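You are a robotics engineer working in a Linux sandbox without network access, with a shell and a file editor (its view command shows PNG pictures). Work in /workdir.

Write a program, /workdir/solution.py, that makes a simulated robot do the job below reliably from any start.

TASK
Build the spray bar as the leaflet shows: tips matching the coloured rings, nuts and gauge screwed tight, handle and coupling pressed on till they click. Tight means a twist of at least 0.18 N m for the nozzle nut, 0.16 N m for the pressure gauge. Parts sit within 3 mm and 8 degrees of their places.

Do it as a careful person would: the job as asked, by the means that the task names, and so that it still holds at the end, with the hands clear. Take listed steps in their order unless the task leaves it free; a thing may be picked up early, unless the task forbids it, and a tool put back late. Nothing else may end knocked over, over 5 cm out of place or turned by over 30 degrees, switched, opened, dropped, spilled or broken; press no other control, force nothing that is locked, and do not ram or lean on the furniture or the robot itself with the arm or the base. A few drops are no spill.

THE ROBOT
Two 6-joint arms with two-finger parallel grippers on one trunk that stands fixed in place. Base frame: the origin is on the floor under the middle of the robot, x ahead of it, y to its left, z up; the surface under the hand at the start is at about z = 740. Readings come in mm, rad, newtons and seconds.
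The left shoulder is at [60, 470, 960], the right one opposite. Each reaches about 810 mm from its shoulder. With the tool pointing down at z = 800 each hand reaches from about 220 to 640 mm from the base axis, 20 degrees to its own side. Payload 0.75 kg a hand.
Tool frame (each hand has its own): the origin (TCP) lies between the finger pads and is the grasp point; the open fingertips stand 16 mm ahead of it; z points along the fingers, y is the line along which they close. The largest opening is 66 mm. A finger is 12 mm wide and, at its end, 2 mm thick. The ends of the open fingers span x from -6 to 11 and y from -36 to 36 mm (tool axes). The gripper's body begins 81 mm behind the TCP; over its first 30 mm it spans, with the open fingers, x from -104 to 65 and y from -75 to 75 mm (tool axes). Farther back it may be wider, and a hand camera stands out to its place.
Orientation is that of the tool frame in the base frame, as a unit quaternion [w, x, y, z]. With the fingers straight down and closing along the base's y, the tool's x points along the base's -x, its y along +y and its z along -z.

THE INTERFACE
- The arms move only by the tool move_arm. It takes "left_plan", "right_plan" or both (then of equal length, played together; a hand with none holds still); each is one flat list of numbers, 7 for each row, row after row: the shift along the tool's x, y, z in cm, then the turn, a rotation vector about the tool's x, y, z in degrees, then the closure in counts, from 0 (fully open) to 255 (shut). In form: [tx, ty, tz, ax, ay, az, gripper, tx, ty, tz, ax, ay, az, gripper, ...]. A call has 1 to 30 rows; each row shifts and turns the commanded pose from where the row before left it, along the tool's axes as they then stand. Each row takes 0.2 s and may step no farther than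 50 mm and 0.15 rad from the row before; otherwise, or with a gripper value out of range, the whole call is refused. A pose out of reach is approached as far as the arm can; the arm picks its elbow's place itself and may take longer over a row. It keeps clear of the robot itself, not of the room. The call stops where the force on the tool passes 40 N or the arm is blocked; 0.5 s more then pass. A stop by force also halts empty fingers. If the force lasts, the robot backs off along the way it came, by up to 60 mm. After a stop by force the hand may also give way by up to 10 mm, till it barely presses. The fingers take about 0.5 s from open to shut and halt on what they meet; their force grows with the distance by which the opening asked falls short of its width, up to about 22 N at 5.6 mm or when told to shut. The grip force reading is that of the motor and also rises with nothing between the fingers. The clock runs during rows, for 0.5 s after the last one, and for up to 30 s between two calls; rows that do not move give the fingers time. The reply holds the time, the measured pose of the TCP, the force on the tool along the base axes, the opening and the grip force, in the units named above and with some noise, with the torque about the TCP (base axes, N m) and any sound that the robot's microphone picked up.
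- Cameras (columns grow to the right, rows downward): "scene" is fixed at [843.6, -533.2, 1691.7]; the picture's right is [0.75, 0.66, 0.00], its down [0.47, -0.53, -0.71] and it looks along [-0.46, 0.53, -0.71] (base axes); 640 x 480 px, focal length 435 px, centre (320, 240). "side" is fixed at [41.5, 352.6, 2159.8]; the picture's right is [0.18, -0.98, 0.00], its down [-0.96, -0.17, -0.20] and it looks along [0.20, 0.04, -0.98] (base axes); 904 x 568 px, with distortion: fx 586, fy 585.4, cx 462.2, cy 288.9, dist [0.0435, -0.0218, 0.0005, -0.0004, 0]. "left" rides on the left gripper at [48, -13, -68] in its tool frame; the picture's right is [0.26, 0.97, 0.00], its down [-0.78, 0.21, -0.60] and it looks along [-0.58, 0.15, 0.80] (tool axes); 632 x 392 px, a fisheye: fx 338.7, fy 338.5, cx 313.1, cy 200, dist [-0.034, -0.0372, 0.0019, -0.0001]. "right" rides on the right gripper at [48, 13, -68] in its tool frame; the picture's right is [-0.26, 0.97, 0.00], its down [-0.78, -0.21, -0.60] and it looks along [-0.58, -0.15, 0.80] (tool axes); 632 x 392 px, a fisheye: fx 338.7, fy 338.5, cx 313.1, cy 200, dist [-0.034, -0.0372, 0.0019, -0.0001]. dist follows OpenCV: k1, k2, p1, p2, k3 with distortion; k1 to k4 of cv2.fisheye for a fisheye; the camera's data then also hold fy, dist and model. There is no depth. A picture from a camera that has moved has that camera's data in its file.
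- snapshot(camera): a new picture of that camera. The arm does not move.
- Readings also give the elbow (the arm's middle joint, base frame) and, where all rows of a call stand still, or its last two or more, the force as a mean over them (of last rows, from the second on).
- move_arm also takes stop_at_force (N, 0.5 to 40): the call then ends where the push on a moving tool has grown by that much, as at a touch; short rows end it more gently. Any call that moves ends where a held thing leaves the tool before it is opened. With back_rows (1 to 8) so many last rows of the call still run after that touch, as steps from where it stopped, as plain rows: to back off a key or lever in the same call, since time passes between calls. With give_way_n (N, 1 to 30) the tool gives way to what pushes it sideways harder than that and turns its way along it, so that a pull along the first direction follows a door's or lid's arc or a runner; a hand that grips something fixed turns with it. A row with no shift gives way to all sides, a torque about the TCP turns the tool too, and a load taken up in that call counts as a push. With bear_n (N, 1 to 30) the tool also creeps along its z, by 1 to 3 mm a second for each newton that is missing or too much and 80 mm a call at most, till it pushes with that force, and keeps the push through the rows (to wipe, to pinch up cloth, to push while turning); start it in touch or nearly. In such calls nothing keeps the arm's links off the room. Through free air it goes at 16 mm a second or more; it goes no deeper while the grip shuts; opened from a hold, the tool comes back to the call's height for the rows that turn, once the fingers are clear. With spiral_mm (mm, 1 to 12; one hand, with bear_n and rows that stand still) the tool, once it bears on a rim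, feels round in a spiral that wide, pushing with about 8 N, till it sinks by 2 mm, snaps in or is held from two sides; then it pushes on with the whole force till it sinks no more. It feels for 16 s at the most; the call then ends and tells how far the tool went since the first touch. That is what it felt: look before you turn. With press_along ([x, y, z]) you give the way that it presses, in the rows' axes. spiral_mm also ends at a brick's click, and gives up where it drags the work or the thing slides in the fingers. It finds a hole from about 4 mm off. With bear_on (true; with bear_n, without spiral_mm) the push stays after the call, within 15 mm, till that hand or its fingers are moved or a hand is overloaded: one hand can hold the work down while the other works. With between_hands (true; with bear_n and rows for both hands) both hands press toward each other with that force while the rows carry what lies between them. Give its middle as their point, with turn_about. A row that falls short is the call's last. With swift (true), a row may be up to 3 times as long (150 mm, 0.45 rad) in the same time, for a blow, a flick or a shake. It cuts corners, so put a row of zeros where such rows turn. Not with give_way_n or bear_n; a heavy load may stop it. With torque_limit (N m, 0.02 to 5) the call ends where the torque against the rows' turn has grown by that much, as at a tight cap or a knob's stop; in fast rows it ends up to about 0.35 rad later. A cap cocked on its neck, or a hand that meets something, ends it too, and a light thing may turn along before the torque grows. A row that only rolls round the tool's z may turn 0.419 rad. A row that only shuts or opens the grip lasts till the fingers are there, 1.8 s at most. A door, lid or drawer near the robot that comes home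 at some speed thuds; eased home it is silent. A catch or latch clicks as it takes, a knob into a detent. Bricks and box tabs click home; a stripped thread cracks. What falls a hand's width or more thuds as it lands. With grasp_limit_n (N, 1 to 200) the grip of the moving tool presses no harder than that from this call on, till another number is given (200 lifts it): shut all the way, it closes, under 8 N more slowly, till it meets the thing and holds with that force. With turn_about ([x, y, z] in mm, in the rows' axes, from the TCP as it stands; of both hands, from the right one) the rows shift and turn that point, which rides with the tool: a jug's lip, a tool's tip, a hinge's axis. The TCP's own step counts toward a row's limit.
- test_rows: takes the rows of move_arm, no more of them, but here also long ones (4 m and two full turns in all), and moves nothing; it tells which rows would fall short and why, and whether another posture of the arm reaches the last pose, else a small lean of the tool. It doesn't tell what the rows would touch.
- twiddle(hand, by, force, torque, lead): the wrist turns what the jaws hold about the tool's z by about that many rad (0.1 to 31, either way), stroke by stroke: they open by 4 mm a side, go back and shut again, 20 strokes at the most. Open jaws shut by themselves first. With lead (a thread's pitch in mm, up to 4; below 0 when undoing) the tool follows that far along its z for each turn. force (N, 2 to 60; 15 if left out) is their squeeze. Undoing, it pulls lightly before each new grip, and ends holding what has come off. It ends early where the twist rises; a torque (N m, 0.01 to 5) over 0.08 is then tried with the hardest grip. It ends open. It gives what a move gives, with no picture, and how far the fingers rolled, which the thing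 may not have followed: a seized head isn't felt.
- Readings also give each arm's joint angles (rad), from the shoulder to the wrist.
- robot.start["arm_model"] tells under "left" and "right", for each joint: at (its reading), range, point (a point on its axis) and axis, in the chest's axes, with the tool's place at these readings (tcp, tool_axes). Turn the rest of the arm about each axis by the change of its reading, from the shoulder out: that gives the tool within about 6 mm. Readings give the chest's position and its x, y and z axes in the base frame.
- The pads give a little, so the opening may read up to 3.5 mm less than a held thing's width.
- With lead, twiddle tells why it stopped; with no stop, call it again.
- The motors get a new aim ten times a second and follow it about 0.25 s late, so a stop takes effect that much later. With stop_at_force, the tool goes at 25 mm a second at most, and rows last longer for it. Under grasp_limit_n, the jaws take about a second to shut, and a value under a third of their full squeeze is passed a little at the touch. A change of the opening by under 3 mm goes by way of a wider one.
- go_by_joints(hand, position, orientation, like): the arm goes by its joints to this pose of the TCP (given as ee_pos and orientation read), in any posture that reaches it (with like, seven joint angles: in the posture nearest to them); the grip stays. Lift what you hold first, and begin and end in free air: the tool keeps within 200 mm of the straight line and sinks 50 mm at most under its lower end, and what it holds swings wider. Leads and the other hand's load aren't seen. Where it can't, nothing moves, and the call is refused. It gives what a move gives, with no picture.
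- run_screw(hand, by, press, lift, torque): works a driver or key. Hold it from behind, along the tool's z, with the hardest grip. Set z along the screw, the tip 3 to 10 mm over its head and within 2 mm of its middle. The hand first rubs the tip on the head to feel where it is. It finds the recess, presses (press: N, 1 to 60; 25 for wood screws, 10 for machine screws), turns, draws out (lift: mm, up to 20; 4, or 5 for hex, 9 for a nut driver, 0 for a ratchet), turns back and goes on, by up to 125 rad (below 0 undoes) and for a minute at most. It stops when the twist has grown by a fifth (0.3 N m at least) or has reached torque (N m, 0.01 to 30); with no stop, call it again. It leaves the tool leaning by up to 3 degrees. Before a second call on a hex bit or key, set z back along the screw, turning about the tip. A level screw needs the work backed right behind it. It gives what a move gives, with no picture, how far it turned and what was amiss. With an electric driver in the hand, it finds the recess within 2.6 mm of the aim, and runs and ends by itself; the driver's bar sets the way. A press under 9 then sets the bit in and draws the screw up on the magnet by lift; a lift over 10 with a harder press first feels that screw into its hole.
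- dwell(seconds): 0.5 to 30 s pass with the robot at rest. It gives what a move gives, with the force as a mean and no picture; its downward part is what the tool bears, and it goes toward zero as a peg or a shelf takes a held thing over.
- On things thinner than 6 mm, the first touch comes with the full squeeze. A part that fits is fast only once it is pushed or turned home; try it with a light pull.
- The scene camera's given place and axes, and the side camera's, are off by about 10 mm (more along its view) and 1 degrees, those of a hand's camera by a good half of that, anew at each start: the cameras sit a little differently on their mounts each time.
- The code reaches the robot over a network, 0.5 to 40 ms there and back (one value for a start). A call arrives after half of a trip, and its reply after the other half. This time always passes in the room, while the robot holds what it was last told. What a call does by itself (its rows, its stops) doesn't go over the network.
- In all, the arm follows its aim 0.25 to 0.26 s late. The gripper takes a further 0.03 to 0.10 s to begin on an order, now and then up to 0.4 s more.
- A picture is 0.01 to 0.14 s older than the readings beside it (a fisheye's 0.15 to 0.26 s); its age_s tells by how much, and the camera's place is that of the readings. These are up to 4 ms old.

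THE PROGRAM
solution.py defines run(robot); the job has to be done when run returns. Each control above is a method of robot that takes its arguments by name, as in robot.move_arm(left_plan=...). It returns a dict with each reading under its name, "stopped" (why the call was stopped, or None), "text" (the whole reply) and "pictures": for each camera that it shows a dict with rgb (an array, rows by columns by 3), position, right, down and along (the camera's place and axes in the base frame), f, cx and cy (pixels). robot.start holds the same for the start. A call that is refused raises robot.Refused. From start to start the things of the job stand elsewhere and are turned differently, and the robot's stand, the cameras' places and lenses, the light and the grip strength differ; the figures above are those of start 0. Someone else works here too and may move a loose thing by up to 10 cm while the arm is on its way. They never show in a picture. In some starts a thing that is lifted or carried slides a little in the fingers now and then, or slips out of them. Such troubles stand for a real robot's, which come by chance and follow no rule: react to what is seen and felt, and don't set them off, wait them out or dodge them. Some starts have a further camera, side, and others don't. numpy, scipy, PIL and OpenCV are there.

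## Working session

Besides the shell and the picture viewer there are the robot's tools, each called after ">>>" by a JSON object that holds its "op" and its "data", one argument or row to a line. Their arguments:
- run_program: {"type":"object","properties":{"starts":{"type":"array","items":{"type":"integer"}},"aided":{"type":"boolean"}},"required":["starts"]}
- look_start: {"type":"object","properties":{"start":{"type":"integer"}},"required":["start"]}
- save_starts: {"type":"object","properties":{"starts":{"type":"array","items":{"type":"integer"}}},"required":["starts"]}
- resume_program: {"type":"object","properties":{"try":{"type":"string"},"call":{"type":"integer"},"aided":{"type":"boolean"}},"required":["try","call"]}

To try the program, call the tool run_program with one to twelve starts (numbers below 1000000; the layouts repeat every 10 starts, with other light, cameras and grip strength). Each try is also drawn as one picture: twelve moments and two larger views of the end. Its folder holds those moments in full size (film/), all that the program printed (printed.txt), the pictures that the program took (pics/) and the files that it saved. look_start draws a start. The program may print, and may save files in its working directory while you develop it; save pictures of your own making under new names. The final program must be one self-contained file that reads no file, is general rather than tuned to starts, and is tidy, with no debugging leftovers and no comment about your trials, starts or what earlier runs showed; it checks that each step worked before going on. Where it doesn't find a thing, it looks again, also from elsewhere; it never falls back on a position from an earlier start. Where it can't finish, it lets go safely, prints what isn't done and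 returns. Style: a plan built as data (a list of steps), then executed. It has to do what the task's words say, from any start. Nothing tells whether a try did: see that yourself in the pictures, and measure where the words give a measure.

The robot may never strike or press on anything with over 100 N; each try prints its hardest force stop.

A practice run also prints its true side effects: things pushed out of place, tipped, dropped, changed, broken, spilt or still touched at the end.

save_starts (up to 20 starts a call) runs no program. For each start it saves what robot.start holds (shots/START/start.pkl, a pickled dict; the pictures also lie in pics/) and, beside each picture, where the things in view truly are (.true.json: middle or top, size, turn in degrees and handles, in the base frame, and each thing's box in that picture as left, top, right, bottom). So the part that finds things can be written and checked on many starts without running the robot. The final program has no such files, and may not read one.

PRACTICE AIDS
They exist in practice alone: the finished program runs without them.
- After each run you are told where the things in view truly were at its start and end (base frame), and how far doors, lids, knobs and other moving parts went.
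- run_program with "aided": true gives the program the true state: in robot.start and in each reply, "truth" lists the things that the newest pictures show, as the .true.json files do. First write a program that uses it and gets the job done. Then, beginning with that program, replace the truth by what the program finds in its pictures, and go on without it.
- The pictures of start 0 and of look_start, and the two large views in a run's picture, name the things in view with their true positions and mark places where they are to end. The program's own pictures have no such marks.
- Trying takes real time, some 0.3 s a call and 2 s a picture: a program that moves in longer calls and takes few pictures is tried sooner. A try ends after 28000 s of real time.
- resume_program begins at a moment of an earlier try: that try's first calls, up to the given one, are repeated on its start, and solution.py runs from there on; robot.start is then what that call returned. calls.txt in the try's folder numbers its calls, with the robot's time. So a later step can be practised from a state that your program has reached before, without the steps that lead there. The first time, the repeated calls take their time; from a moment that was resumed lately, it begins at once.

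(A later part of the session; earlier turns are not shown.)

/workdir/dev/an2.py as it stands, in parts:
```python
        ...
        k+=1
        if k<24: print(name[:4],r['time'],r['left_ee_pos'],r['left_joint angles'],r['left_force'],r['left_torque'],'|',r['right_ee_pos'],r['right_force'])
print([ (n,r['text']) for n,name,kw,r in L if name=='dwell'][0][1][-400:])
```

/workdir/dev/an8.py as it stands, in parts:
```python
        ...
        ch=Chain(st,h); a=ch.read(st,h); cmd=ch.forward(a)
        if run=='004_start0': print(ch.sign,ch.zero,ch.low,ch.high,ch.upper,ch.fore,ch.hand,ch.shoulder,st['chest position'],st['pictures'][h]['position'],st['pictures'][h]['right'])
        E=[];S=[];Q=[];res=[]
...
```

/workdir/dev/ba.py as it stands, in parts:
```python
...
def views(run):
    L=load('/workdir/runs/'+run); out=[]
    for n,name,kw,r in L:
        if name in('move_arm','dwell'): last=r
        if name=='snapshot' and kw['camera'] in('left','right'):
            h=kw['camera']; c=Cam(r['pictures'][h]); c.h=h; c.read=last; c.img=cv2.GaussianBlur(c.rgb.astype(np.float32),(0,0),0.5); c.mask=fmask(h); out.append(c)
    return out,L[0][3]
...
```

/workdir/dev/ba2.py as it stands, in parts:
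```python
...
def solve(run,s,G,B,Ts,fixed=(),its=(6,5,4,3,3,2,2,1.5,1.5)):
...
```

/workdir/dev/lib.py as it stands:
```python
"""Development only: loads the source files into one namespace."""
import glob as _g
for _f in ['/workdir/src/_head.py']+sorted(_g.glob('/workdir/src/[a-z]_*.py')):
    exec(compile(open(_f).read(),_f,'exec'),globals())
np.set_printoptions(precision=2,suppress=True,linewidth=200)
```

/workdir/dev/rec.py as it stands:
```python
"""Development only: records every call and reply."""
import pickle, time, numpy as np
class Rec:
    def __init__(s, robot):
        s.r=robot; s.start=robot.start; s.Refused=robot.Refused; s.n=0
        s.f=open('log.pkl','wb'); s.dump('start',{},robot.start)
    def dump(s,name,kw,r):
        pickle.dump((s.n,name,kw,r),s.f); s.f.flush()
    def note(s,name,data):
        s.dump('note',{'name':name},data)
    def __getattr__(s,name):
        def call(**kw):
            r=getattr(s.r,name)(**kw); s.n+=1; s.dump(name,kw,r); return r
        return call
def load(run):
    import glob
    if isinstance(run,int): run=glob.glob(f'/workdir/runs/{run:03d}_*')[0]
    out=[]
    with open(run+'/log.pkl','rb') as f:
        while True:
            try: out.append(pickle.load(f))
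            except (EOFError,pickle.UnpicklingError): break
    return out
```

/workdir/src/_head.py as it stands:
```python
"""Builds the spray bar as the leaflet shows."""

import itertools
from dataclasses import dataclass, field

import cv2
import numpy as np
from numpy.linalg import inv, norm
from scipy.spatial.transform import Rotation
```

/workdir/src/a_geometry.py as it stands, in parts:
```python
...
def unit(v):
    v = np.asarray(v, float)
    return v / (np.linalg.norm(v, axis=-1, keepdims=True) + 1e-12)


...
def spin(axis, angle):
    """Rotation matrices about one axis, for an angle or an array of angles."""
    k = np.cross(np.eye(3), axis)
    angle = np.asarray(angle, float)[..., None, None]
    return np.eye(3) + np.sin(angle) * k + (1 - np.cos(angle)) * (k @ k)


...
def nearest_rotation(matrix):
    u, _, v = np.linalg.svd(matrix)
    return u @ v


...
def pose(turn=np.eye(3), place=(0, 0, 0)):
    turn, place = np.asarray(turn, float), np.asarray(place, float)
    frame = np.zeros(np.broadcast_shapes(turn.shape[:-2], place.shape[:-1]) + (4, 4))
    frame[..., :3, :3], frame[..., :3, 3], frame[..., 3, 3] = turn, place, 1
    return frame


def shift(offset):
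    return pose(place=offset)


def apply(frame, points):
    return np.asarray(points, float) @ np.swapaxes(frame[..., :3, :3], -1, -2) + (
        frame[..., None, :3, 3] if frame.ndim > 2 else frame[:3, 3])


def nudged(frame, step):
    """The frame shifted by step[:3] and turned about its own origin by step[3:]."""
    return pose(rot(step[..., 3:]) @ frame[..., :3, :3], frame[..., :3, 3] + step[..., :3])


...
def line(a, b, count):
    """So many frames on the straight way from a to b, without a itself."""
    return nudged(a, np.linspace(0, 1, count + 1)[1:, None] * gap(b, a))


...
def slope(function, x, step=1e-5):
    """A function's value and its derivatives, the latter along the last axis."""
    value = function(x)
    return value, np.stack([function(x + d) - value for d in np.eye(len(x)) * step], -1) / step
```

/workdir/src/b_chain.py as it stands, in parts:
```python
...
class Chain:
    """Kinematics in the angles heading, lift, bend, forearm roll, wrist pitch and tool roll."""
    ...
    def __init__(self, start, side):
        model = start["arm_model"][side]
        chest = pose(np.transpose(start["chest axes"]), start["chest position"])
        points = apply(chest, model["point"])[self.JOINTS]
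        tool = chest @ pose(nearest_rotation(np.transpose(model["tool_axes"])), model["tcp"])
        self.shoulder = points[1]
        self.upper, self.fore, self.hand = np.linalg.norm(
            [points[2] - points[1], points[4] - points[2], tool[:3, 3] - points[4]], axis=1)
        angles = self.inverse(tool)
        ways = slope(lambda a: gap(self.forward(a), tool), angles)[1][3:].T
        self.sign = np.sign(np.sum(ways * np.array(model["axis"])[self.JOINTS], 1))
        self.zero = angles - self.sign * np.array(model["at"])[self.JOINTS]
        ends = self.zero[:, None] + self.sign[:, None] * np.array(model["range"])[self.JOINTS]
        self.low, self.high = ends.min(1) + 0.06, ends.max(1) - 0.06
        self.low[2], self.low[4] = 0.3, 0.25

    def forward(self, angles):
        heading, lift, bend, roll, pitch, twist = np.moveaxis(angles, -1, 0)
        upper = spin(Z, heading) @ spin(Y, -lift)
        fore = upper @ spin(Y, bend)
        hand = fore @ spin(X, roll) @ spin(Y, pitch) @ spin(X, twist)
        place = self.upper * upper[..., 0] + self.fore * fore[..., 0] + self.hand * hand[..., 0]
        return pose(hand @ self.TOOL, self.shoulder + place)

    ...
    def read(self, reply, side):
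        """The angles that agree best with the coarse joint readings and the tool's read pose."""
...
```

```bash
cd /workdir/src; cat > c_shapes.py <<'E'
# ---------------------------------------------------------------- shapes

def _rows(width):
    return field(default_factory=lambda: np.zeros((0, width)))


@dataclass
class Shape:
    """Upright round bodies and boxes, with the edges that show on them."""

    edges: np.ndarray = _rows(6)    # point, direction
    drums: np.ndarray = _rows(6)    # x, y, lower radius, lower z, upper radius, upper z
    boxes: list = field(default_factory=list)   # (frame, half sizes)

    def __add__(self, other):
        return Shape(np.vstack([self.edges, other.edges]), np.vstack([self.drums, other.drums]),
                     self.boxes + other.boxes)

    def at(self, x, y, z=0.0):
        return Shape(self.edges + [x, y, z, 0, 0, 0], self.drums + [x, y, 0, z, 0, z],
                     [(shift((x, y, z)) @ frame, half) for frame, half in self.boxes])

    def outline(self, eye):
        """The fixed edges and the sides of the round bodies as seen from the eye."""
        x, y, r0, z0, r1, z1 = self.drums[self.drums[:, 5] - self.drums[:, 3] > 4].T
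        away = np.hypot(eye[0] - x, eye[1] - y)
        radius = r0 + (r1 - r0) * (eye[2] - z0) / (z1 - z0)
        angle = np.arctan2(eye[1] - y, eye[0] - x) + np.outer(
            [1, -1], np.arccos(np.clip(radius / (away + 1e-9), -1, 1)))
        foot, head = (np.stack([x + r * np.cos(angle), y + r * np.sin(angle), z + 0 * angle], -1)
                      for r, z in ((r0, z0), (r1, z1)))
        points = foot + np.linspace(0.15, 0.85, 5)[:, None, None, None] * (head - foot)
        sides = np.concatenate([points, np.broadcast_to(unit(head - foot), points.shape)], -1)
        return np.vstack([self.edges, sides.reshape(-1, 6)])

    def covers(self, eye, points, skin=0.25):
        """Which points lie behind the shape as seen from the eye."""
        way = (points - eye)[:, None] + 1e-9
        x, y, r0, z0, r1, z1 = self.drums.T
        radius = np.minimum(r0, r1) if skin > 0 else (r0 + r1) / 2
        dx, dy = eye[0] - x, eye[1] - y
        square = way[..., 0] ** 2 + way[..., 1] ** 2
        middle = -(dx * way[..., 0] + dy * way[..., 1]) / square
        half = np.sqrt(np.maximum(middle ** 2 - (dx ** 2 + dy ** 2 - (radius - skin) ** 2) / square, 0))
        ends = np.stack([z0 + skin - eye[2], z1 - skin - eye[2]])[:, None] / way[..., 2]
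        hidden = (np.maximum(middle - half, ends.min(0)).clip(0)
                  < np.minimum(middle + half, ends.max(0)).clip(None, 1)).any(1)
        for frame, size in self.boxes:
            start = (eye - frame[:3, 3]) @ frame[:3, :3]
            ends = np.stack([skin - size - start, size - skin - start])[:, None] / (way[:, 0] @ frame[:3, :3])
            hidden |= ends.min(0).max(1).clip(0) < ends.max(0).min(1).clip(None, 1)
        return hidden


def rim(radius, z):
    angle = np.linspace(0, 2 * np.pi, int(8 + 1.3 * radius), endpoint=False)
    cos, sin, nil = np.cos(angle), np.sin(angle), 0 * angle
    return Shape(np.column_stack([radius * cos, radius * sin, nil + z, -sin, cos, nil]))


def drum(radius, bottom, top, upper_radius=None):
    return Shape(drums=np.array([[0, 0, radius, bottom, upper_radius or radius, top]], float))


def tube(radius, bottom, top, bore):
    return drum(radius, bottom, top) + rim(radius, top) + rim(bore, top)


def ridge(a, b, spacing=3.0):
    a, b = np.array(a, float), np.array(b, float)
    count = max(2, int(norm(b - a) / spacing))
    points = a + (np.arange(count)[:, None] + 0.5) / count * (b - a)
    return Shape(np.hstack([points, np.tile(unit(b - a), (count, 1))]))


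def block(middle, size, turn=np.eye(3), edged=True):
    frame, half = pose(turn, middle), np.array(size) / 2
    shape = Shape(boxes=[(frame, half)])
    for a, b in itertools.combinations(np.array(list(itertools.product((-1, 1), repeat=3))), 2):
        if edged and np.sum(a != b) == 1:
            shape += ridge(apply(frame, a * half), apply(frame, b * half))
    return shape
E
cat > e_vision.py <<'E'
# ---------------------------------------------------------------- pictures

class View:
    """A hand camera's picture, with the camera's frame and the pixels that the fingers leave free."""

    def __init__(self, picture, angles, opening):
        self.rgb = np.asarray(picture["rgb"])
        self.image = cv2.GaussianBlur(self.rgb.astype(np.float32), (0, 0), 0.5)
        self.focal = np.array([picture["f"], picture["fy"]])
        self.centre = np.array([picture["cx"], picture["cy"]])
        self.bend = np.r_[np.array(picture["dist"])[::-1], 1]
        self.angles, self.opening = angles, opening
        self.frame = np.eye(4)
        self.free = None

    @property
    def eye(self):
        return self.frame[:3, 3]

    def pixels(self, points, frame=None):
        frame = self.frame if frame is None else frame
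        local = (points - frame[:3, 3]) @ frame[:3, :3]
        radius = np.hypot(local[..., 0], local[..., 1]) + 1e-9
        angle = np.minimum(np.arctan2(radius, local[..., 2]), 1.3)
        return local[..., :2] * (angle * np.polyval(self.bend, angle ** 2) / radius)[..., None] \
            * self.focal + self.centre

    def rays(self, pixels):
        flat = (np.asarray(pixels, float) - self.centre) / self.focal
        radius = norm(flat, axis=-1, keepdims=True) + 1e-9
        angle = np.linspace(0, 1.3, 200)
        angle = np.interp(radius, angle * np.polyval(self.bend, angle ** 2), angle)
        return np.concatenate([flat / radius * np.sin(angle), np.cos(angle)], -1) @ self.frame[:3, :3].T

    def at_height(self, pixels, z):
        rays = self.rays(pixels)
        return self.eye + rays * (z - self.eye[2]) / np.minimum(rays[..., 2:], -0.02)

    def mask_fingers(self, mount):
        rows, columns = np.indices(self.rgb.shape[:2])
        free = np.uint8(np.hypot(columns - self.centre[0], rows - self.centre[1]) < 324)
        free[[0, -1]] = free[:, [0, -1]] = 0
        for side, hull in itertools.product((-1, 1), FINGER_HULLS):
            corners = (hull + Y * self.opening / 2) * [1, side, 1]
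            points = corners[:, None] + np.linspace(0, 1, 12)[:, None, None, None] * (corners - corners[:, None])
            cv2.fillConvexPoly(free, cv2.convexHull(np.int32(self.pixels(points.reshape(-1, 3), mount).round())), 0)
        self.free = cv2.erode(free, np.ones((5, 5), np.uint8))

    def shows(self, points):
        return sample(self.free, self.pixels(points), cv2.INTER_NEAREST) > 0

    def find_edges(self, pixels, normals, reach):
        """How far along each normal the nearest clear edge lies, and how clear it is (0 to 1)."""
        steps = np.arange(-reach - 0.5, reach + 0.51, 0.25)
        strip = sample(self.image, pixels[:, None] + normals[:, None] * steps[:, None], cv2.INTER_CUBIC)
        rise = norm(strip[:, 4:] - strip[:, :-4], axis=2) / np.sqrt(20 + strip[:, 2:-2].mean(2).clip(0))
        before, here, after, steps = rise[:, :-2], rise[:, 1:-1], rise[:, 2:], steps[3:-3]
        peaks = (here >= after) & (here > before)
        best = np.arange(len(pixels)), (here * peaks * np.exp(-(steps / reach) ** 2 / 0.72)).argmax(1)
        lean = 0.5 * (before - after)[best] / ((before - 2 * here + after)[best] - 1e-9)
        return steps[best[1]] + 0.25 * np.clip(lean, -1, 1), np.clip(here[best] / 1.8 - 0.15, 0, 1) * peaks[best]


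def sample(image, pixels, how=cv2.INTER_LINEAR):
    grid = np.float32(pixels).reshape(-1, pixels.shape[-2], 2)
    if not grid.size:
        return np.zeros(pixels.shape[:-1] + image.shape[2:])
    return cv2.remap(image, grid, None, how).reshape(pixels.shape[:-1] + image.shape[2:])


@dataclass
class Fit:
    frame: np.ndarray
    score: float = 0.0      # the share of the outline that lies on edges
    seen: float = 0.0       # the share of the outline that is in view
    count: int = 0
    knowledge: np.ndarray = field(default_factory=lambda: np.zeros((6, 6)))


def trust(shift_mm, turn_deg, axes=np.eye(3)):
    """The inverse covariance of a frame that is known to so many mm and degrees along the axes."""
    both = np.kron(np.eye(2), axes)
    return both @ np.diag(np.r_[shift_mm * np.ones(3), np.radians(turn_deg) * np.ones(3)] ** -2.0) @ both.T


def fit_edges(views, shape, frame, prior, reaches, others=(), expected=None):
    """Moves a shape from the given frame till its outline lies on the pictures' edges."""
    expected = frame if expected is None else expected
    fit = Fit(frame)
    for reach in reaches:
        found, whole = [], 0
        for view in views:
            eye = apply(inv(frame), view.eye)
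            edges = shape.outline(eye)
            edges = edges[~shape.covers(eye, edges[:, :3])]
            whole += len(edges)
            points = apply(frame, edges[:, :3])
            clear = view.shows(points)
            for other, place in others:
                back = inv(place)
                clear[clear] = ~other.covers(apply(back, view.eye), apply(back, points[clear]), 0.0)
            if clear.sum() < 6:
                continue
            points, ways = points[clear], edges[clear, 3:] @ frame[:3, :3].T
            pixels = view.pixels(points)
            rates = (view.pixels(points + 0.01 * np.eye(3)[:, None]) - pixels) * 100
            normals = unit(np.einsum("nk,kni->ni", ways, rates)) @ [[0, 1], [-1, 0]]
            pull = np.einsum("kni,ni->nk", rates, normals)
            found.append(np.column_stack([pull, np.cross(points - frame[:3, 3], pull),
                                          *view.find_edges(pixels, normals, reach)]))
        if not found:
            return Fit(frame)
        found = np.vstack(found)
        rate, offsets, clearness = found[:, :6], found[:, 6], found[:, 7]
        step, noise = np.zeros(6), max(0.5, 0.25 * reach)
        for _ in range(3):
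            weight = clearness / (1 + ((offsets - rate @ step) / (0.3 * reach)) ** 2) / noise ** 2
            knowledge = rate.T * weight @ rate
            step = np.linalg.solve(knowledge + prior, rate.T * weight @ offsets + prior @ gap(expected, frame))
        frame = nudged(frame, step)
        score = np.mean(clearness * np.exp(-2 * (offsets - rate @ step) ** 2))
        fit = Fit(frame, score, len(found) / whole, len(found), knowledge)
    return fit
E
cat > d_things.py <<'E'
# ---------------------------------------------------------------- the fingers, the bar and its parts

FINGER_EDGES = (ridge((8.7, 0, 16), (-1.1, 0, 16), 2) + ridge((-1.5, 0.1, 15), (-21, 5.45, -39.4), 4)
                + ridge((8.9, 2.44, 15), (16.2, 18.56, -21.7), 3))
FINGER_HULLS = [
    np.array([(8.7, 0, 16), (-1.1, 0, 16), (8.7, 2, 16), (-1.1, 2, 16), (-23, 6, -45), (-23, 16, -45),
              (17.5, 21.5, -28), (20, 6, -45)]),
    np.array([(-23, 6, -45), (20, 6, -45), (17.5, 21.5, -28), (30, 22, -40), (33, 24, -52), (33, 22, -62),
              (30, 4, -62), (-23, 4, -62)]),
]

HOLDERS = ([(-115, 87 + 52 * i, 11, 12, 6.5) for i in range(5)]
           + [(-115, -35 - 52 * i, 10.3, 8, 5.8) for i in range(5)] + [(65, -325, 11, 14, 6.1)])
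NOZZLES = [-140, -70, 0, 70, 140]
BAR_TOP, RING_TOP, NOZZLE_TOP = 50, 52, 78

BOARD = block((0, 28.5, 32), (36, 547, 36), edged=False) + tube(11, BAR_TOP, 66, 7).at(0, -215)
for _x, _y, _radius, _top, _bore in HOLDERS:
    BOARD += tube(_radius, 0, _top, _bore).at(_x, _y)
for _y in NOZZLES:
    BOARD += (rim(17.5, RING_TOP) + rim(11, RING_TOP) + tube(11, RING_TOP, NOZZLE_TOP, 6.8)).at(0, _y)
E
cd ../dev; cat > tools.py <<'E'
from lib import *
from rec import load
from PIL import Image, ImageDraw
import pickle,time,sys
def nominal_mount(st,h):
    ch=Chain(st,h); p=st['pictures'][h]
    return inv(ch.forward(ch.read(st,h)))@pose(nearest_rotation(np.transpose([p['right'],p['down'],p['along']])),p['position'])
def logviews(run):
    L=load('/workdir/runs/'+run); st=L[0][3]; out=[]; ch={h:Chain(st,h) for h in('left','right')}; last=st
    for n,name,kw,r in L:
        if isinstance(r,dict) and 'left_ee_pos' in r: last=r
        if name=='snapshot' and kw['camera'] in ch:
            h=kw['camera']; v=View(r['pictures'][h],ch[h].read(last,h),last[h+'_width']); v.h=h; v.n=n
            v.frame=ch[h].forward(v.angles)@nominal_mount(st,h); out.append(v)
    return out,st
def draw(v,items=(),s=1.5,mask=False,text=None,crop=None,gamma=1):
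    im=v.rgb.copy() if gamma==1 else np.uint8(255*(v.rgb/255.)**gamma)
    im=cv2.resize(im,None,fx=s,fy=s,interpolation=cv2.INTER_CUBIC)
    if mask:
        cs,_=cv2.findContours(cv2.resize(v.free,None,fx=s,fy=s,interpolation=cv2.INTER_NEAREST),cv2.RETR_LIST,cv2.CHAIN_APPROX_NONE); cv2.drawContours(im,cs,-1,(0,255,255),1)
    for shape,T in items:
        eye=apply(inv(T),v.eye); e=shape.outline(eye); e=e[~shape.covers(eye,e[:,:3])]; P=apply(T,e[:,:3])
        if v.free is not None: P=P[v.shows(P)]
        for u,w in (v.pixels(P)+.5)*s-.5: cv2.circle(im,(int(round(u)),int(round(w))),1,(255,0,255),-1)
    if crop is not None:
        P,r=crop; u,w=(v.pixels(np.array(P,float))+.5)*s; im=np.array(Image.fromarray(im).crop((int(u-r*s),int(w-r*s),int(u-r*s)+int(2*r*s),int(w-r*s)+int(2*r*s))))
    if text: cv2.putText(im,text,(4,14),0,0.45,(0,255,255),1,cv2.LINE_AA)
    return im
def save(ims,cols,name='a'):
    h=max(i.shape[0] for i in ims); w=max(i.shape[1] for i in ims); W=np.zeros((h*((len(ims)+cols-1)//cols),w*cols,3),np.uint8)
    for k,i in enumerate(ims): W[k//cols*h:k//cols*h+i.shape[0],k%cols*w:k%cols*w+i.shape[1]]=i
    Image.fromarray(W).save(f'/workdir/v/{name}.png')
E
cat > t1.py <<'E'
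from tools import *
m6=pickle.load(open('m6.pkl','rb'))
V,st=logviews('006_start0'); ims=[]
for h in('right','left'):
    vs=[v for v in V if v.h==h]
    for v in (vs[0],vs[2],vs[4]):
        v.mask_fingers(m6[h][0]); ims.append(draw(v,mask=True,s=0.9,gamma=.6))
save(ims,3)
E
python3 t1.py
```

```text
(no output)
```

View /workdir/v/a.png

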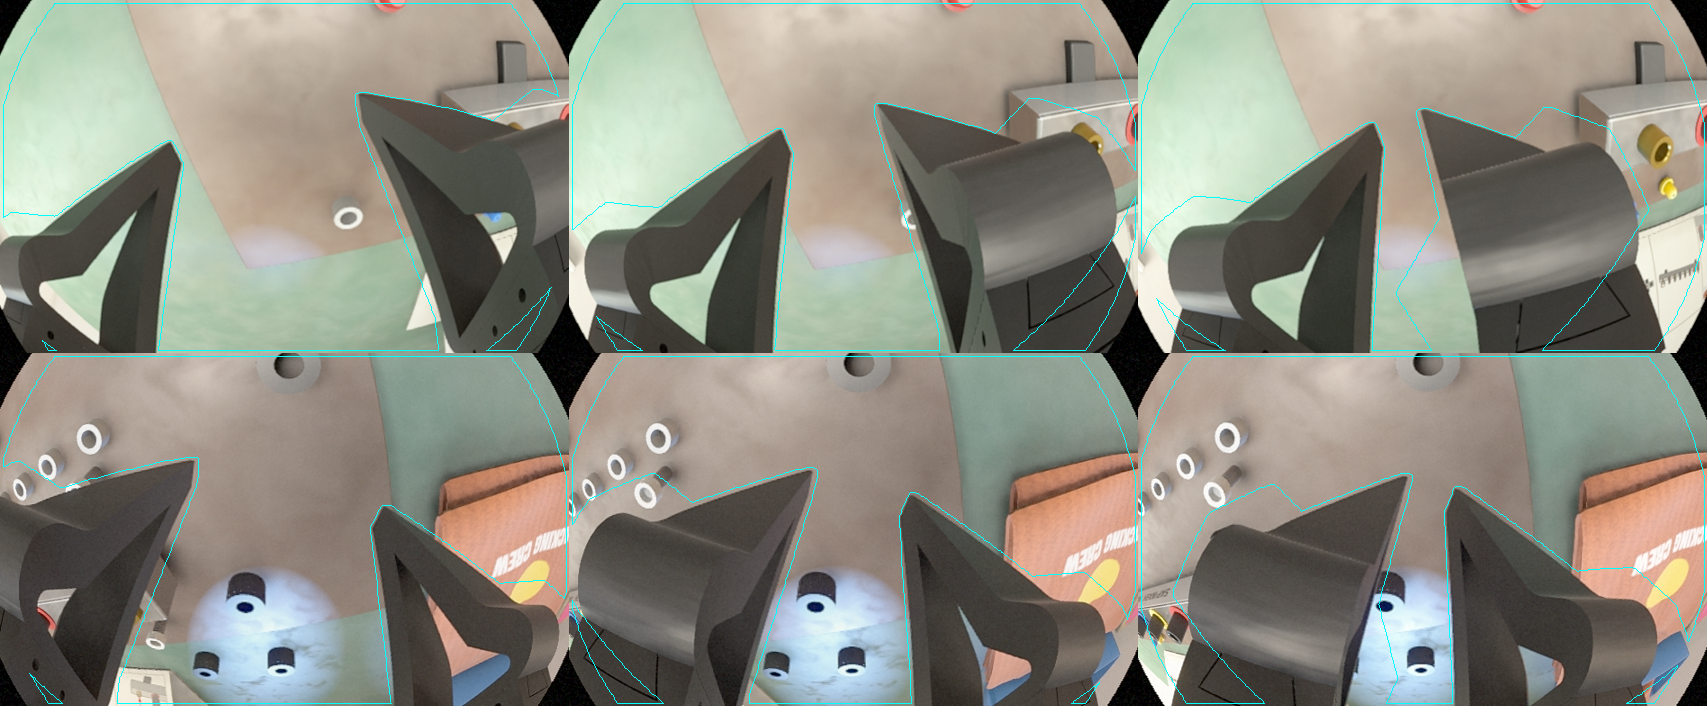

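```bash
cd /workdir/dev; cat > t2.py <<'E'
from tools import *
import lib
from scipy.optimize import minimize
m6=pickle.load(open('m6.pkl','rb'))
V,st=logviews('006_start0'); S=[]
for h in('right','left'):
    for v in [v for v in V if v.h==h][:6]:
        d=np.uint8(v.image.max(2)<(85 if h=='right' else 70)); d=cv2.morphologyEx(d,cv2.MORPH_OPEN,np.ones((5,5)))
        n,l=cv2.connectedComponents(d); d=np.isin(l,np.setdiff1d(l[-1],[0]))
        v.dark=d; yy,xx=np.indices(d.shape); v.roi=(np.hypot(xx-313,yy-200)<315)&(yy<300); S.append(v)
def hulls(p):
    x0,z0,r,y0,y1=p
    a=np.radians([70,35,0,-35,-70])
    return [lib.FINGER_HULLS[0],np.array([(x0+r*np.cos(t),y,z0+r*np.sin(t)) for t in a for y in(y0,y1)]+[(-25,y,z) for y in(7,26) for z in(-45,-90)]+[(22,y,-90) for y in(7,26)])]
def cost(p):
    lib.FINGER_HULLS[:]=hulls(p); c=0
    for v in S:
        v.mask_fingers(m6[v.h][0]); f=v.free>0
        c+=(10*(f&v.dark)*v.roi).sum()+((~f&~v.dark)*v.roi).sum()
    return c
p=np.array([20,-45,9,7,22.])
r=minimize(cost,p,method='Nelder-Mead',options=dict(initial_simplex=np.vstack([p,p+np.eye(5)*2]),maxfev=150)); print(r.x,r.fun,cost(p)); cost(r.x); print(hulls(r.x)[1])
save([draw(S[i],mask=True,s=0.8,gamma=.6) for i in(0,2,4,6,8,10)],3)
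E
time python3 t2.py
```

```text
[ 16.28 -46.46  11.04  11.98  26.86] 276573.0 379915
[[ 20.06  11.98 -36.08]
 [ 20.06  26.86 -36.08]
 [ 25.32  11.98 -40.12]
 [ 25.32  26.86 -40.12]
 [ 27.32  11.98 -46.46]
 [ 27.32  26.86 -46.46]
 [ 25.32  11.98 -52.79]
 [ 25.32  26.86 -52.79]
 [ 20.06  11.98 -56.83]
 [ 20.06  26.86 -56.83]
 [-25.     7.   -45.  ]
 [-25.     7.   -90.  ]
 [-25.    26.   -45.  ]
 [-25.    26.   -90.  ]
 [ 22.     7.   -90.  ]
 [ 22.    26.   -90.  ]]
real	0m10.380s
user	0m7.714s
sys	0m2.850s
```

View /workdir/v/a.png

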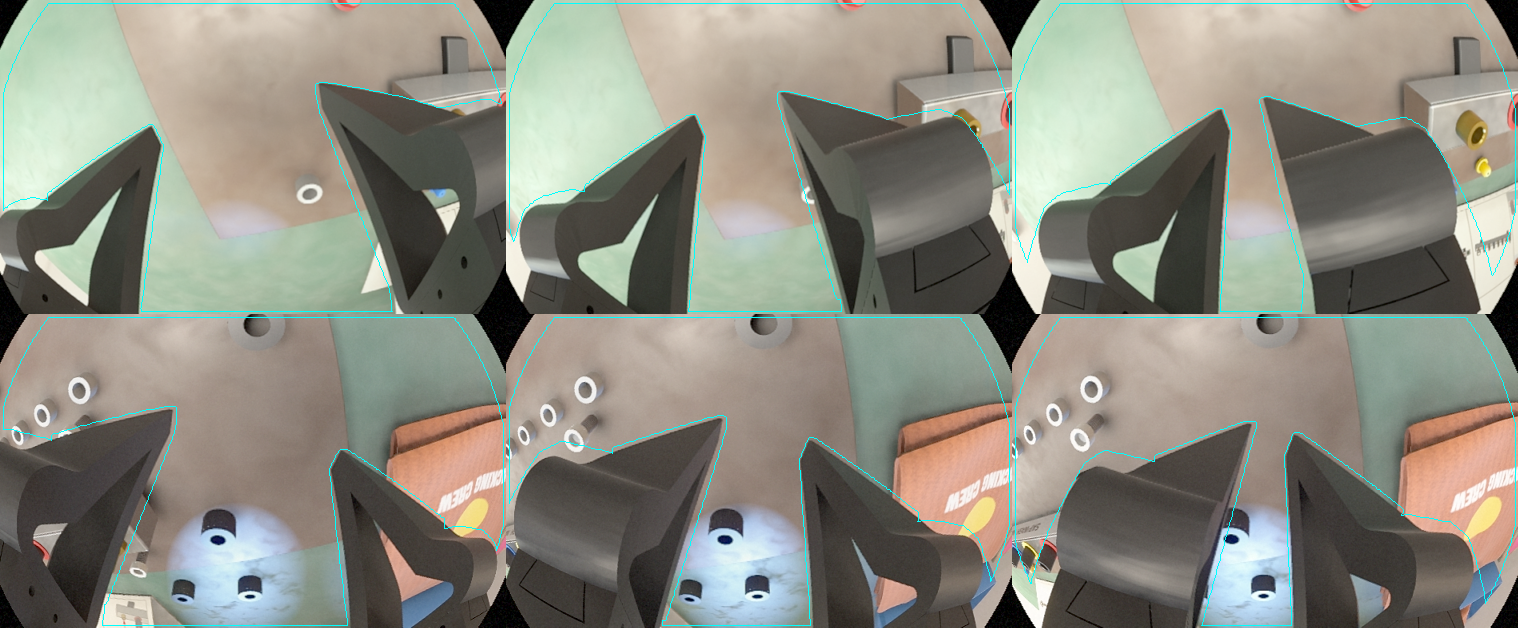

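```bash
cd /workdir/src; python3 - <<'E'
s=open('d_things.py').read()
a=s.index('    np.array([(-23, 6, -45), (20, 6, -45), (17.5'); b=s.index(']\n\nHOLDERS')
s=s[:a]+'''    np.array([(x, y, z) for y in (12, 27) for x, z in ((20, -36), (25.3, -40), (27.3, -46.5), (25.3, -53))]
             + [(x, y, z) for y in (7, 26) for x, z in ((-25, -45), (-25, -90), (22, -90))]),
'''+s[b:]
s=s.replace('''FINGER_HULLS = [''','''FINGER_MIDDLE = np.array([3.0, 4.0, -4.0])
FINGER_HULLS = [''')
open('d_things.py','w').write(s)
s=open('e_vision.py').read()
s=s.replace('''def fit_edges(views, shape, frame, prior, reaches, others=(), expected=None):
    """Moves a shape from the given frame till its outline lies on the pictures' edges."""''','''def fit_edges(sights, frame, prior, reaches, others=(), expected=None):
    """Moves a frame till, for each (view, shape), the shape's outline lies on the picture's edges."""''')
s=s.replace("for view in views:\n            eye","for view, shape in sights:\n            eye")
s=s.replace('''        self.frame = np.eye(4)
        self.free = None
''','''        self.frame = np.eye(4)
        rows, columns = np.indices(self.rgb.shape[:2])
        self.free = np.uint8(np.hypot(columns - self.centre[0], rows - self.centre[1]) < 324)
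        self.free[[0, -1]] = self.free[:, [0, -1]] = 0
''')
s=s.replace('''        rows, columns = np.indices(self.rgb.shape[:2])
        free = np.uint8(np.hypot(columns - self.centre[0], rows - self.centre[1]) < 324)
        free[[0, -1]] = free[:, [0, -1]] = 0
        for side''','''        for side''').replace("cv2.fillConvexPoly(free, cv2.convexHull(np.int32(self.pixels(points.reshape(-1, 3), mount).round())), 0)","pixels = self.pixels(points.reshape(-1, 3), mount)\n            cv2.fillConvexPoly(self.free, cv2.convexHull(np.int32(pixels.round())), 0)").replace("cv2.erode(free,","cv2.erode(self.free,")
s+='''

def find_mount(views, given):
    """The camera's true frame on the hand, from where the dark fingers show in its pictures."""
    offsets = np.array(list(itertools.product(np.arange(-14, 14.1, 1.4), repeat=3)))
    sights, contrast = [], 0
    for view, side in itertools.product(views, (-1, 1)):
        view.frame = pose(given[:3, :3])
        mirror = np.array([1, side, 1])
        origin = side * Y * view.opening / 2 - given[:3, 3]
        finger = Shape(FINGER_EDGES.edges * np.tile(mirror, 2)).at(*origin)
        sights.append((view, finger))
        points = finger.edges[:, :3]
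        pixels = view.pixels(points)
        normals = unit(view.pixels(points + 0.1 * finger.edges[:, 3:]) - pixels) @ [[0, 1], [-1, 0]]
        normals *= np.sign(np.sum(normals * (pixels - view.pixels(FINGER_MIDDLE * mirror + origin)), 1))[:, None]
        light = np.log(cv2.GaussianBlur(view.image.mean(2), (0, 0), 1.5) + 10)
        pixels = view.pixels(points + offsets[:, None])
        contrast += np.tanh(2 * (sample(light, pixels + 3 * normals) - sample(light, pixels - 3 * normals))).sum(1)
    fit = max((fit_edges(sights, shift(offsets[i]), trust(8, 0.8), (6, 4, 3, 2, 2, 1.5), expected=np.eye(4))
               for i in np.argsort(-contrast)[:4]), key=lambda fit: fit.score)
    return shift(given[:3, 3]) @ inv(fit.frame) @ pose(given[:3, :3]), fit.score


def white_rings(view, z):
    """Where white rings of a holder's size lie at that height."""
    grid = np.stack(np.meshgrid(np.arange(150, 750, 1.5), np.arange(-550, 550, 1.5), [z], indexing="ij"), -1)[:, :, 0]
    light = np.log(sample(view.image.min(2), view.pixels(grid)) + 20)
    radius = 1.5 * np.hypot(*np.mgrid[-12:13, -12:13])
    hole, ring, around = (cv2.filter2D(light, -1, np.float32(band / band.sum())) for band in
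                          (radius < 4.5, (radius > 6.5) & (radius < 10.5), (radius > 13) & (radius < 17)))
    strength = np.minimum(ring - hole, ring - around) * view.shows(grid)
    peaks = (strength > 0.1) & (strength == cv2.dilate(strength, np.ones((15, 15))))
    return grid[peaks][np.argsort(-strength[peaks])[:24]]


def find_board(view, z):
    """The board's frame as this view has it, from the rows of white holders."""
    rings = white_rings(view, z + 10)
    flat = rings[:, 0] + 1j * rings[:, 1]
    holders = np.array([(x, y, top) for x, y, _, top, _ in HOLDERS])
    pattern = holders[:, 0] + 1j * holders[:, 1]
    guesses = {}
    for (a, b), (i, j) in itertools.product(itertools.permutations(flat, 2), itertools.combinations(pattern, 2)):
        factor = (b - a) / (j - i)
        if abs(j - i) < 110 and 0.8 < abs(factor) < 1.25 and abs(np.angle(factor)) < 0.8:
            misses = np.abs((a + factor * (pattern - i))[:, None] - flat)
            hits = np.flatnonzero(misses.min(1) < 4 + 0.06 * np.abs(pattern - (i + j) / 2))
            guesses[tuple(hits), tuple(misses.argmin(1)[hits])] = pose(
                spin(Z, np.angle(factor)), ((a - factor * i).real, (a - factor * i).imag, z))
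    best, prior = Fit(np.eye(4)), trust((60, 60, 25), (3, 3, 10))
    for (hits, peaks), frame in sorted(guesses.items(), key=lambda item: -len(item[0][0]))[:10]:
        seen, step = view.pixels(rings[list(peaks)]), np.zeros(6)
        for _ in range(4):
            miss, rate = slope(
                lambda d: (view.pixels(apply(nudged(frame, d), holders[list(hits)])) - seen).ravel(), step)
            step = step - np.linalg.solve(rate.T @ rate + prior, rate.T @ miss + prior @ step)
        fit = fit_edges([(view, BOARD)], nudged(frame, step), prior, (6, 6, 5, 4, 3, 2, 2), expected=frame)
        best = max(best, fit, key=lambda fit: fit.score * min(fit.count, 200))
    return best
'''
open('e_vision.py','w').write(s)
E
cd ../dev; cat > t3.py <<'E'
from tools import *
ims=[]; out={}
for s in range(20):
    st=pickle.load(open(f'../shots/{s}/start.pkl','rb'))
    for h in('left','right'):
        ch=Chain(st,h); v=View(st['pictures'][h],ch.read(st,h),st[h+'_width']); M0=nominal_mount(st,h)
        t=time.time(); M,sc=find_mount([v],M0); t1=time.time()-t
        v.frame=ch.forward(v.angles)@M; v.mask_fingers(M)
        t=time.time(); f=find_board(v,748); t2=time.time()-t
        g=gap(M,M0); b=gap(f.frame,np.eye(4))
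        print(s,h,'%.2f'%sc,g[:3],np.degrees(g[3:]),'| %.2f %d'%(f.score,f.count),b[:3].round(),np.degrees(b[3:]).round(1),'%.1f %.1f'%(t1,t2))
        ims.append(draw(v,[(BOARD,f.frame)],s=0.75,mask=True,text=f'{s}{h}')); out[s,h]=(v,M,f)
pickle.dump(out,open('t3.pkl','wb'))
save(ims[:16],4)
E
python3 t3.py
```

```text
0 left 0.90 [ 3.35 -1.81 -4.62] [0.11 0.23 0.02] | 0.81 749 [455. -87. 746.] [-0.8  2.5 -0.5] 0.1 0.3
0 right 0.91 [-0.88  4.79 -6.54] [-0.17 -0.31  0.01] | 0.75 691 [472. -75. 752.] [ 1.4 -0.9 -0.2] 0.1 0.3
1 left 0.92 [-6.36 -0.7   7.06] [-0.5   0.23  0.39] | 0.81 469 [502. -77. 737.] [-1.7  5.   3.6] 0.1 0.3
1 right 0.88 [-1.45  0.97 -5.24] [-0.22 -0.25 -0.33] | 0.76 702 [540. -81. 760.] [-1.9 -4.6  1.9] 0.1 0.3
2 left 0.90 [ 1.26  4.72 -7.77] [ 0.24 -0.21 -0.77] | 0.80 369 [ 515. -138.  747.] [-0.1  0.  -0.6] 0.1 0.3
2 right 0.83 [2.8  3.88 1.77] [ 0.04 -0.33  0.03] | 0.68 788 [ 518. -163.  747.] [-3.4  1.1 -0.1] 0.1 0.3
3 left 0.91 [-3.21  4.44 -1.81] [ 0.28 -0.08 -0.11] | 0.29 219 [ 583. -177.  790.] [-2.2 -0.3 -5.7] 0.1 0.3
3 right 0.86 [-1.29 -1.71 -0.03] [ 0.1  -0.09  0.58] | 0.78 822 [460. -78. 744.] [ 2.4  0.5 -4.5] 0.1 0.3
4 left 0.94 [ 0.    2.16 -7.06] [-0.38  0.5   0.28] | 0.73 553 [517. -36. 743.] [ 1.9 -0.8 -3.4] 0.1 0.3
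4 right 0.87 [  4.64   5.66 -10.34] [ 0.11  0.1  -0.3 ] | 0.68 776 [510. -54. 736.] [-1.9  2.6  0.4] 0.1 0.3
5 left 0.89 [ 10.74  -0.33 -11.52] [ 0.13  0.87 -0.38] | 0.63 784 [ 471. -127.  741.] [0.7 0.9 1.1] 0.1 0.3
5 right 0.88 [-7.36 -4.42  1.59] [-0.06  0.31  0.17] | 0.62 789 [ 480. -143.  748.] [-3.  -1.2  3.2] 0.1 0.3
6 left 0.92 [ 0.6  -0.73 -3.24] [-0.01  0.09  0.18] | 0.74 677 [486. -93. 758.] [-1.4 -0.5  2.4] 0.1 0.3
6 right 0.86 [ 2.59  6.81 -5.34] [-0.2  -0.28 -0.1 ] | 0.68 720 [470. -96. 746.] [-0.4  0.4 -2.9] 0.1 0.3
7 left 0.90 [ 2.61 -1.96 -3.05] [ 0.1   0.5  -0.27] | 0.81 468 [499. -86. 759.] [-2.   0.4  5.6] 0.1 0.3
7 right 0.90 [  4.79   3.62 -13.47] [-0.01  0.25 -0.63] | 0.68 804 [471. -65. 748.] [ 1.  -0.   3.6] 0.1 0.3
8 left 0.88 [-3.07  4.73  0.65] [-0.04 -0.56 -0.03] | 0.71 445 [460. -95. 751.] [-0.6  0.3 -2.6] 0.1 0.3
8 right 0.86 [-4.16 -4.89  0.83] [-0.26 -0.1   0.27] | 0.62 814 [ 464. -104.  740.] [-2.2  2.1  0.7] 0.1 0.3
9 left 0.89 [11.06 -0.76 -7.28] [ 0.31 -0.5   0.4 ] | 0.20 669 [572. -42. 691.] [-1.  -5.1 -4.4] 0.1 0.3
9 right 0.80 [ 1.61  8.42 -1.03] [ 0.28 -0.11  0.42] | 0.66 739 [456. -89. 741.] [ 1.1  2.6 -2.8] 0.1 0.3
10 left 0.91 [ 5.11 -1.07 -0.06] [-0.13 -0.47  0.01] | 0.77 706 [454. -87. 746.] [-0.9  2.6 -0.4] 0.1 0.3
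10 right 0.88 [-2.42 -3.23  4.2 ] [-0.23 -0.52  0.17] | 0.65 744 [474. -75. 752.] [ 1.3 -1.  -0.4] 0.1 0.3
11 left 0.94 [ 0.05  1.1  -3.52] [-0.24 -0.31 -0.36] | 0.81 480 [498. -81. 738.] [-1.8  4.6  3. ] 0.1 0.3
11 right 0.92 [ 6.38 -1.44  2.29] [-0.33  0.12  0.52] | 0.76 803 [542. -83. 759.] [-1.6 -4.4  1. ] 0.1 0.3
12 left 0.89 [ 5.14 -5.8  -5.34] [-0.65  0.14 -0.07] | 0.74 477 [ 514. -139.  747.] [-0.4  0.3 -0.8] 0.1 0.3
12 right 0.94 [-2.66 -7.49  6.16] [0.23 0.03 0.52] | 0.71 811 [ 520. -159.  747.] [-3.4  1.2  0.2] 0.1 0.3
13 left 0.86 [ 7.51  4.88 -2.63] [-0.25  0.14 -0.13] | 0.67 487 [476. -75. 738.] [1.2 0.7 1.3] 0.1 0.3
13 right 0.88 [ 11.75   5.68 -11.07] [ 0.37  0.68 -0.21] | 0.75 767 [457. -81. 743.] [ 2.4  0.6 -4.6] 0.1 0.3
14 left 0.88 [-4.19 -1.82  4.27] [-0.06 -0.02 -0.43] | 0.63 620 [518. -36. 744.] [ 1.9 -0.9 -3.5] 0.1 0.3
14 right 0.89 [ 3.03  1.24 -2.21] [0.03 0.04 0.24] | 0.56 844 [510. -54. 735.] [-1.9  2.8  0.4] 0.1 0.3
15 left 0.93 [-4.13  5.5  -4.41] [-0.34 -0.23 -0.27] | 0.32 214 [ 665. -175.  660.] [-10.5   0.1  -7.4] 0.1 0.2
15 right 0.86 [-0.68 -3.03 -0.18] [-0.05 -0.01 -0.25] | 0.72 843 [ 485. -143.  752.] [-2.9 -1.6  2.7] 0.1 0.3
16 left 0.88 [1.34 0.3  0.77] [-0.22  0.19 -0.35] | 0.59 578 [485. -93. 757.] [-1.2 -0.   2.5] 0.1 0.3
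16 right 0.93 [-9.25 -1.22 10.94] [0.18 0.02 0.24] | 0.79 803 [470. -96. 746.] [-0.6  0.2 -2.9] 0.1 0.3
17 left 0.92 [1.09 0.97 5.03] [-0.23  0.4  -0.12] | 0.27 236 [ 515. -113.  747.] [ 0.  -8.7  6.7] 0.1 0.3
17 right 0.81 [0.43 3.3  2.14] [ 0.12 -0.41 -0.  ] | 0.63 700 [470. -69. 749.] [ 0.9 -0.4  3.7] 0.1 0.3
18 left 0.85 [-0.32  8.29  1.3 ] [-0.5  -0.7  -0.21] | 0.77 620 [459. -95. 750.] [-0.5  0.3 -2.5] 0.1 0.3
18 right 0.91 [0.53 0.46 1.25] [-0.53  0.    0.05] | 0.80 736 [ 463. -100.  741.] [-1.8  2.1  0.7] 0.1 0.3
19 left 0.94 [3.37 0.38 6.17] [-0.67  0.73  0.18] | 0.80 444 [441. -77. 732.] [ 1.9  1.9 -3.7] 0.1 0.3
19 right 0.93 [-1.51  6.13  7.48] [-0.08 -0.   -0.03] | 0.80 724 [457. -89. 743.] [ 1.2  2.4 -2.9] 0.1 0.3
```

View /workdir/v/a.png

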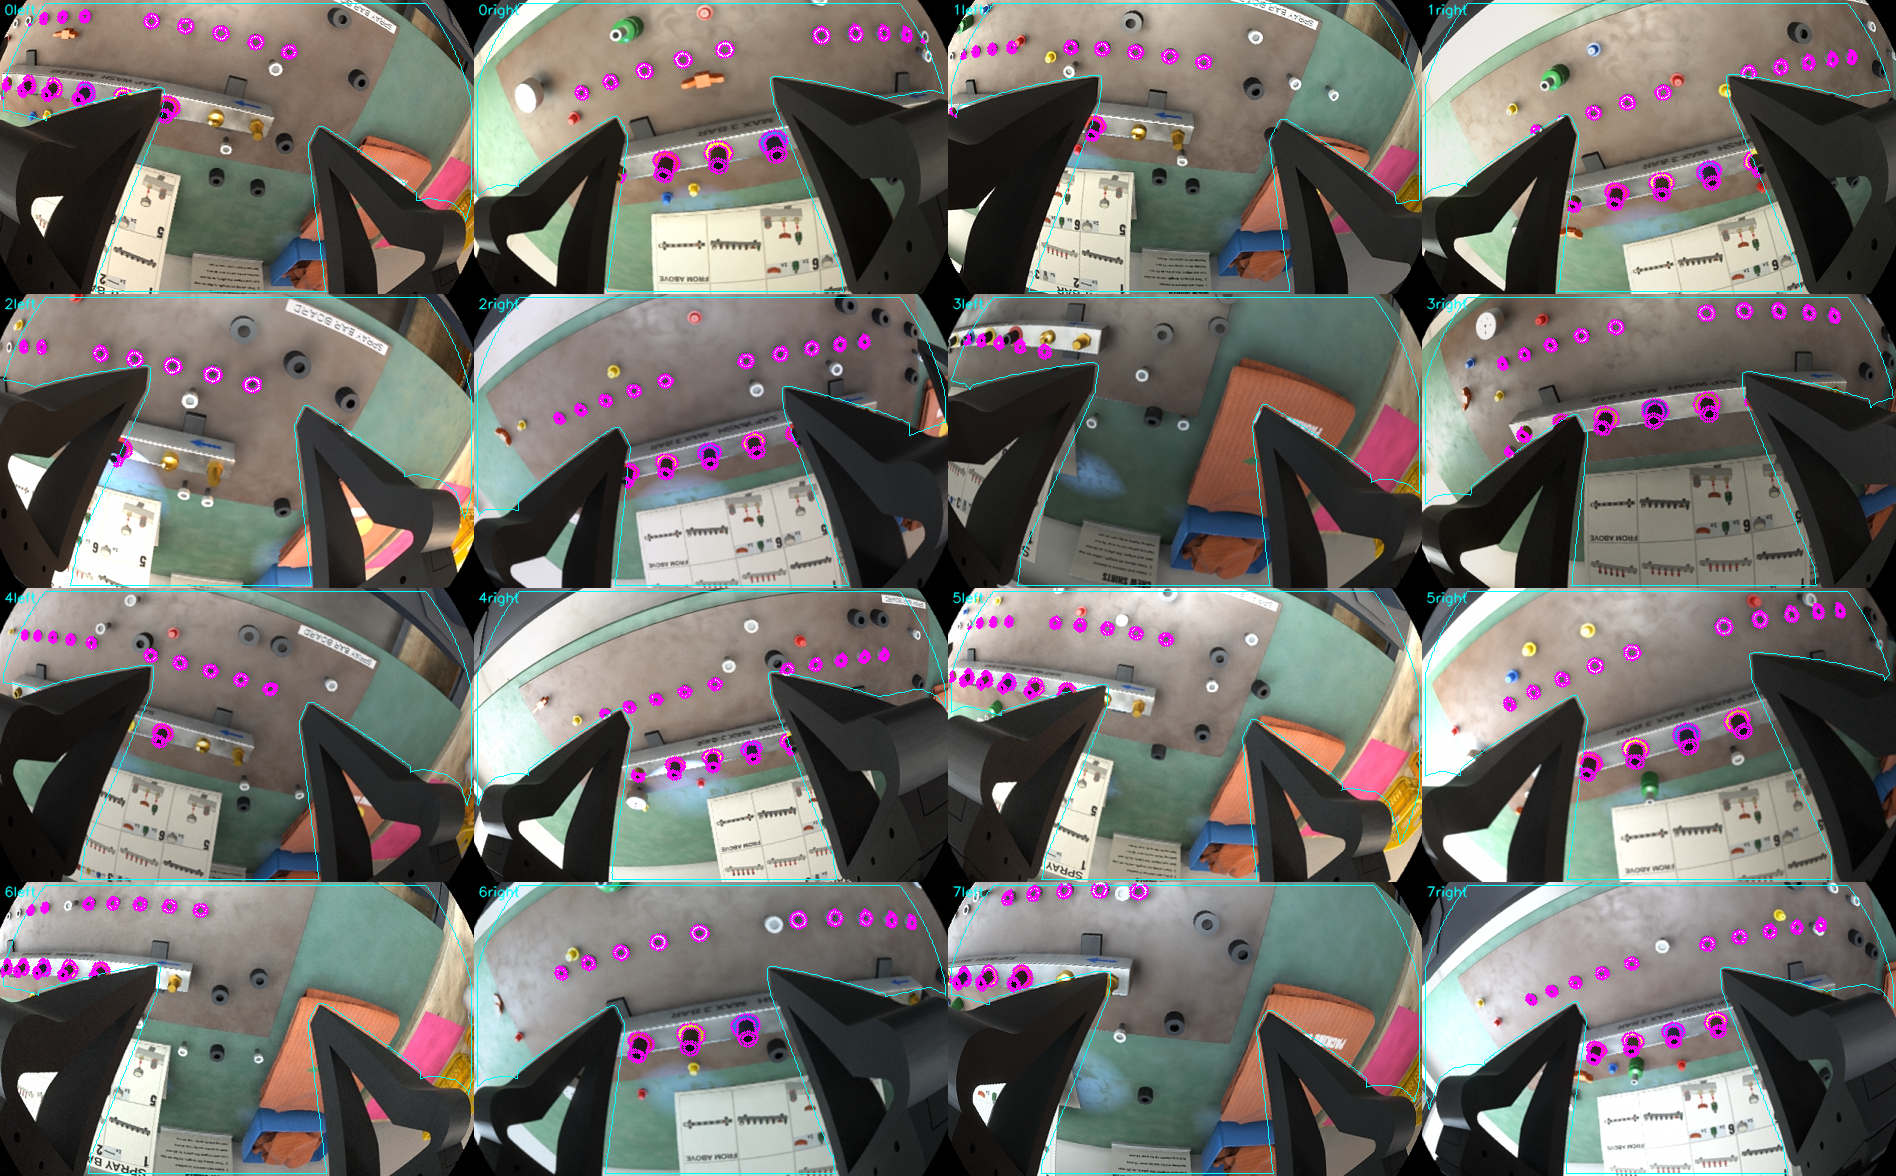

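```bash
cd /workdir/dev; cat > t4.py <<'E'
from tools import *
out=pickle.load(open('t3.pkl','rb')); ims=[]
g=np.stack(np.meshgrid(np.arange(330,-290,-2.),np.arange(600,-560,-2.),[-4],indexing='ij'),-1)[:,:,0]
for s in range(10):
    W=np.zeros(g.shape,np.float32); N=np.zeros(g.shape[:2])+1e-6
    for k in (s,s+10):
      for h in('left','right'):
        v,M,f=out[k,h]
        if f.score<.5: continue
        P=apply(f.frame,g); w=v.shows(P)/norm(P-v.eye,axis=-1)**8*1e20; W+=sample(v.image,v.pixels(P))*w[...,None]; N+=w
    im=np.uint8(np.clip(W/N[...,None],0,255)).copy()
    for x in range(-200,301,100): cv2.line(im,(0,(330-x)//2),(8,(330-x)//2),(0,255,255))
    for y in range(-500,601,100): cv2.line(im,((600-y)//2,0),((600-y)//2,8),(0,255,255))
    cv2.rectangle(im,((600-420)//2,(330-110)//2),((600+410)//2,(330+235)//2),(255,0,255)); cv2.line(im,(0,(330-160)//2),(580,(330-160)//2),(255,255,0))
    ims.append(im)
save(ims,3)
E
python3 t4.py
```

```text
(no output)
```

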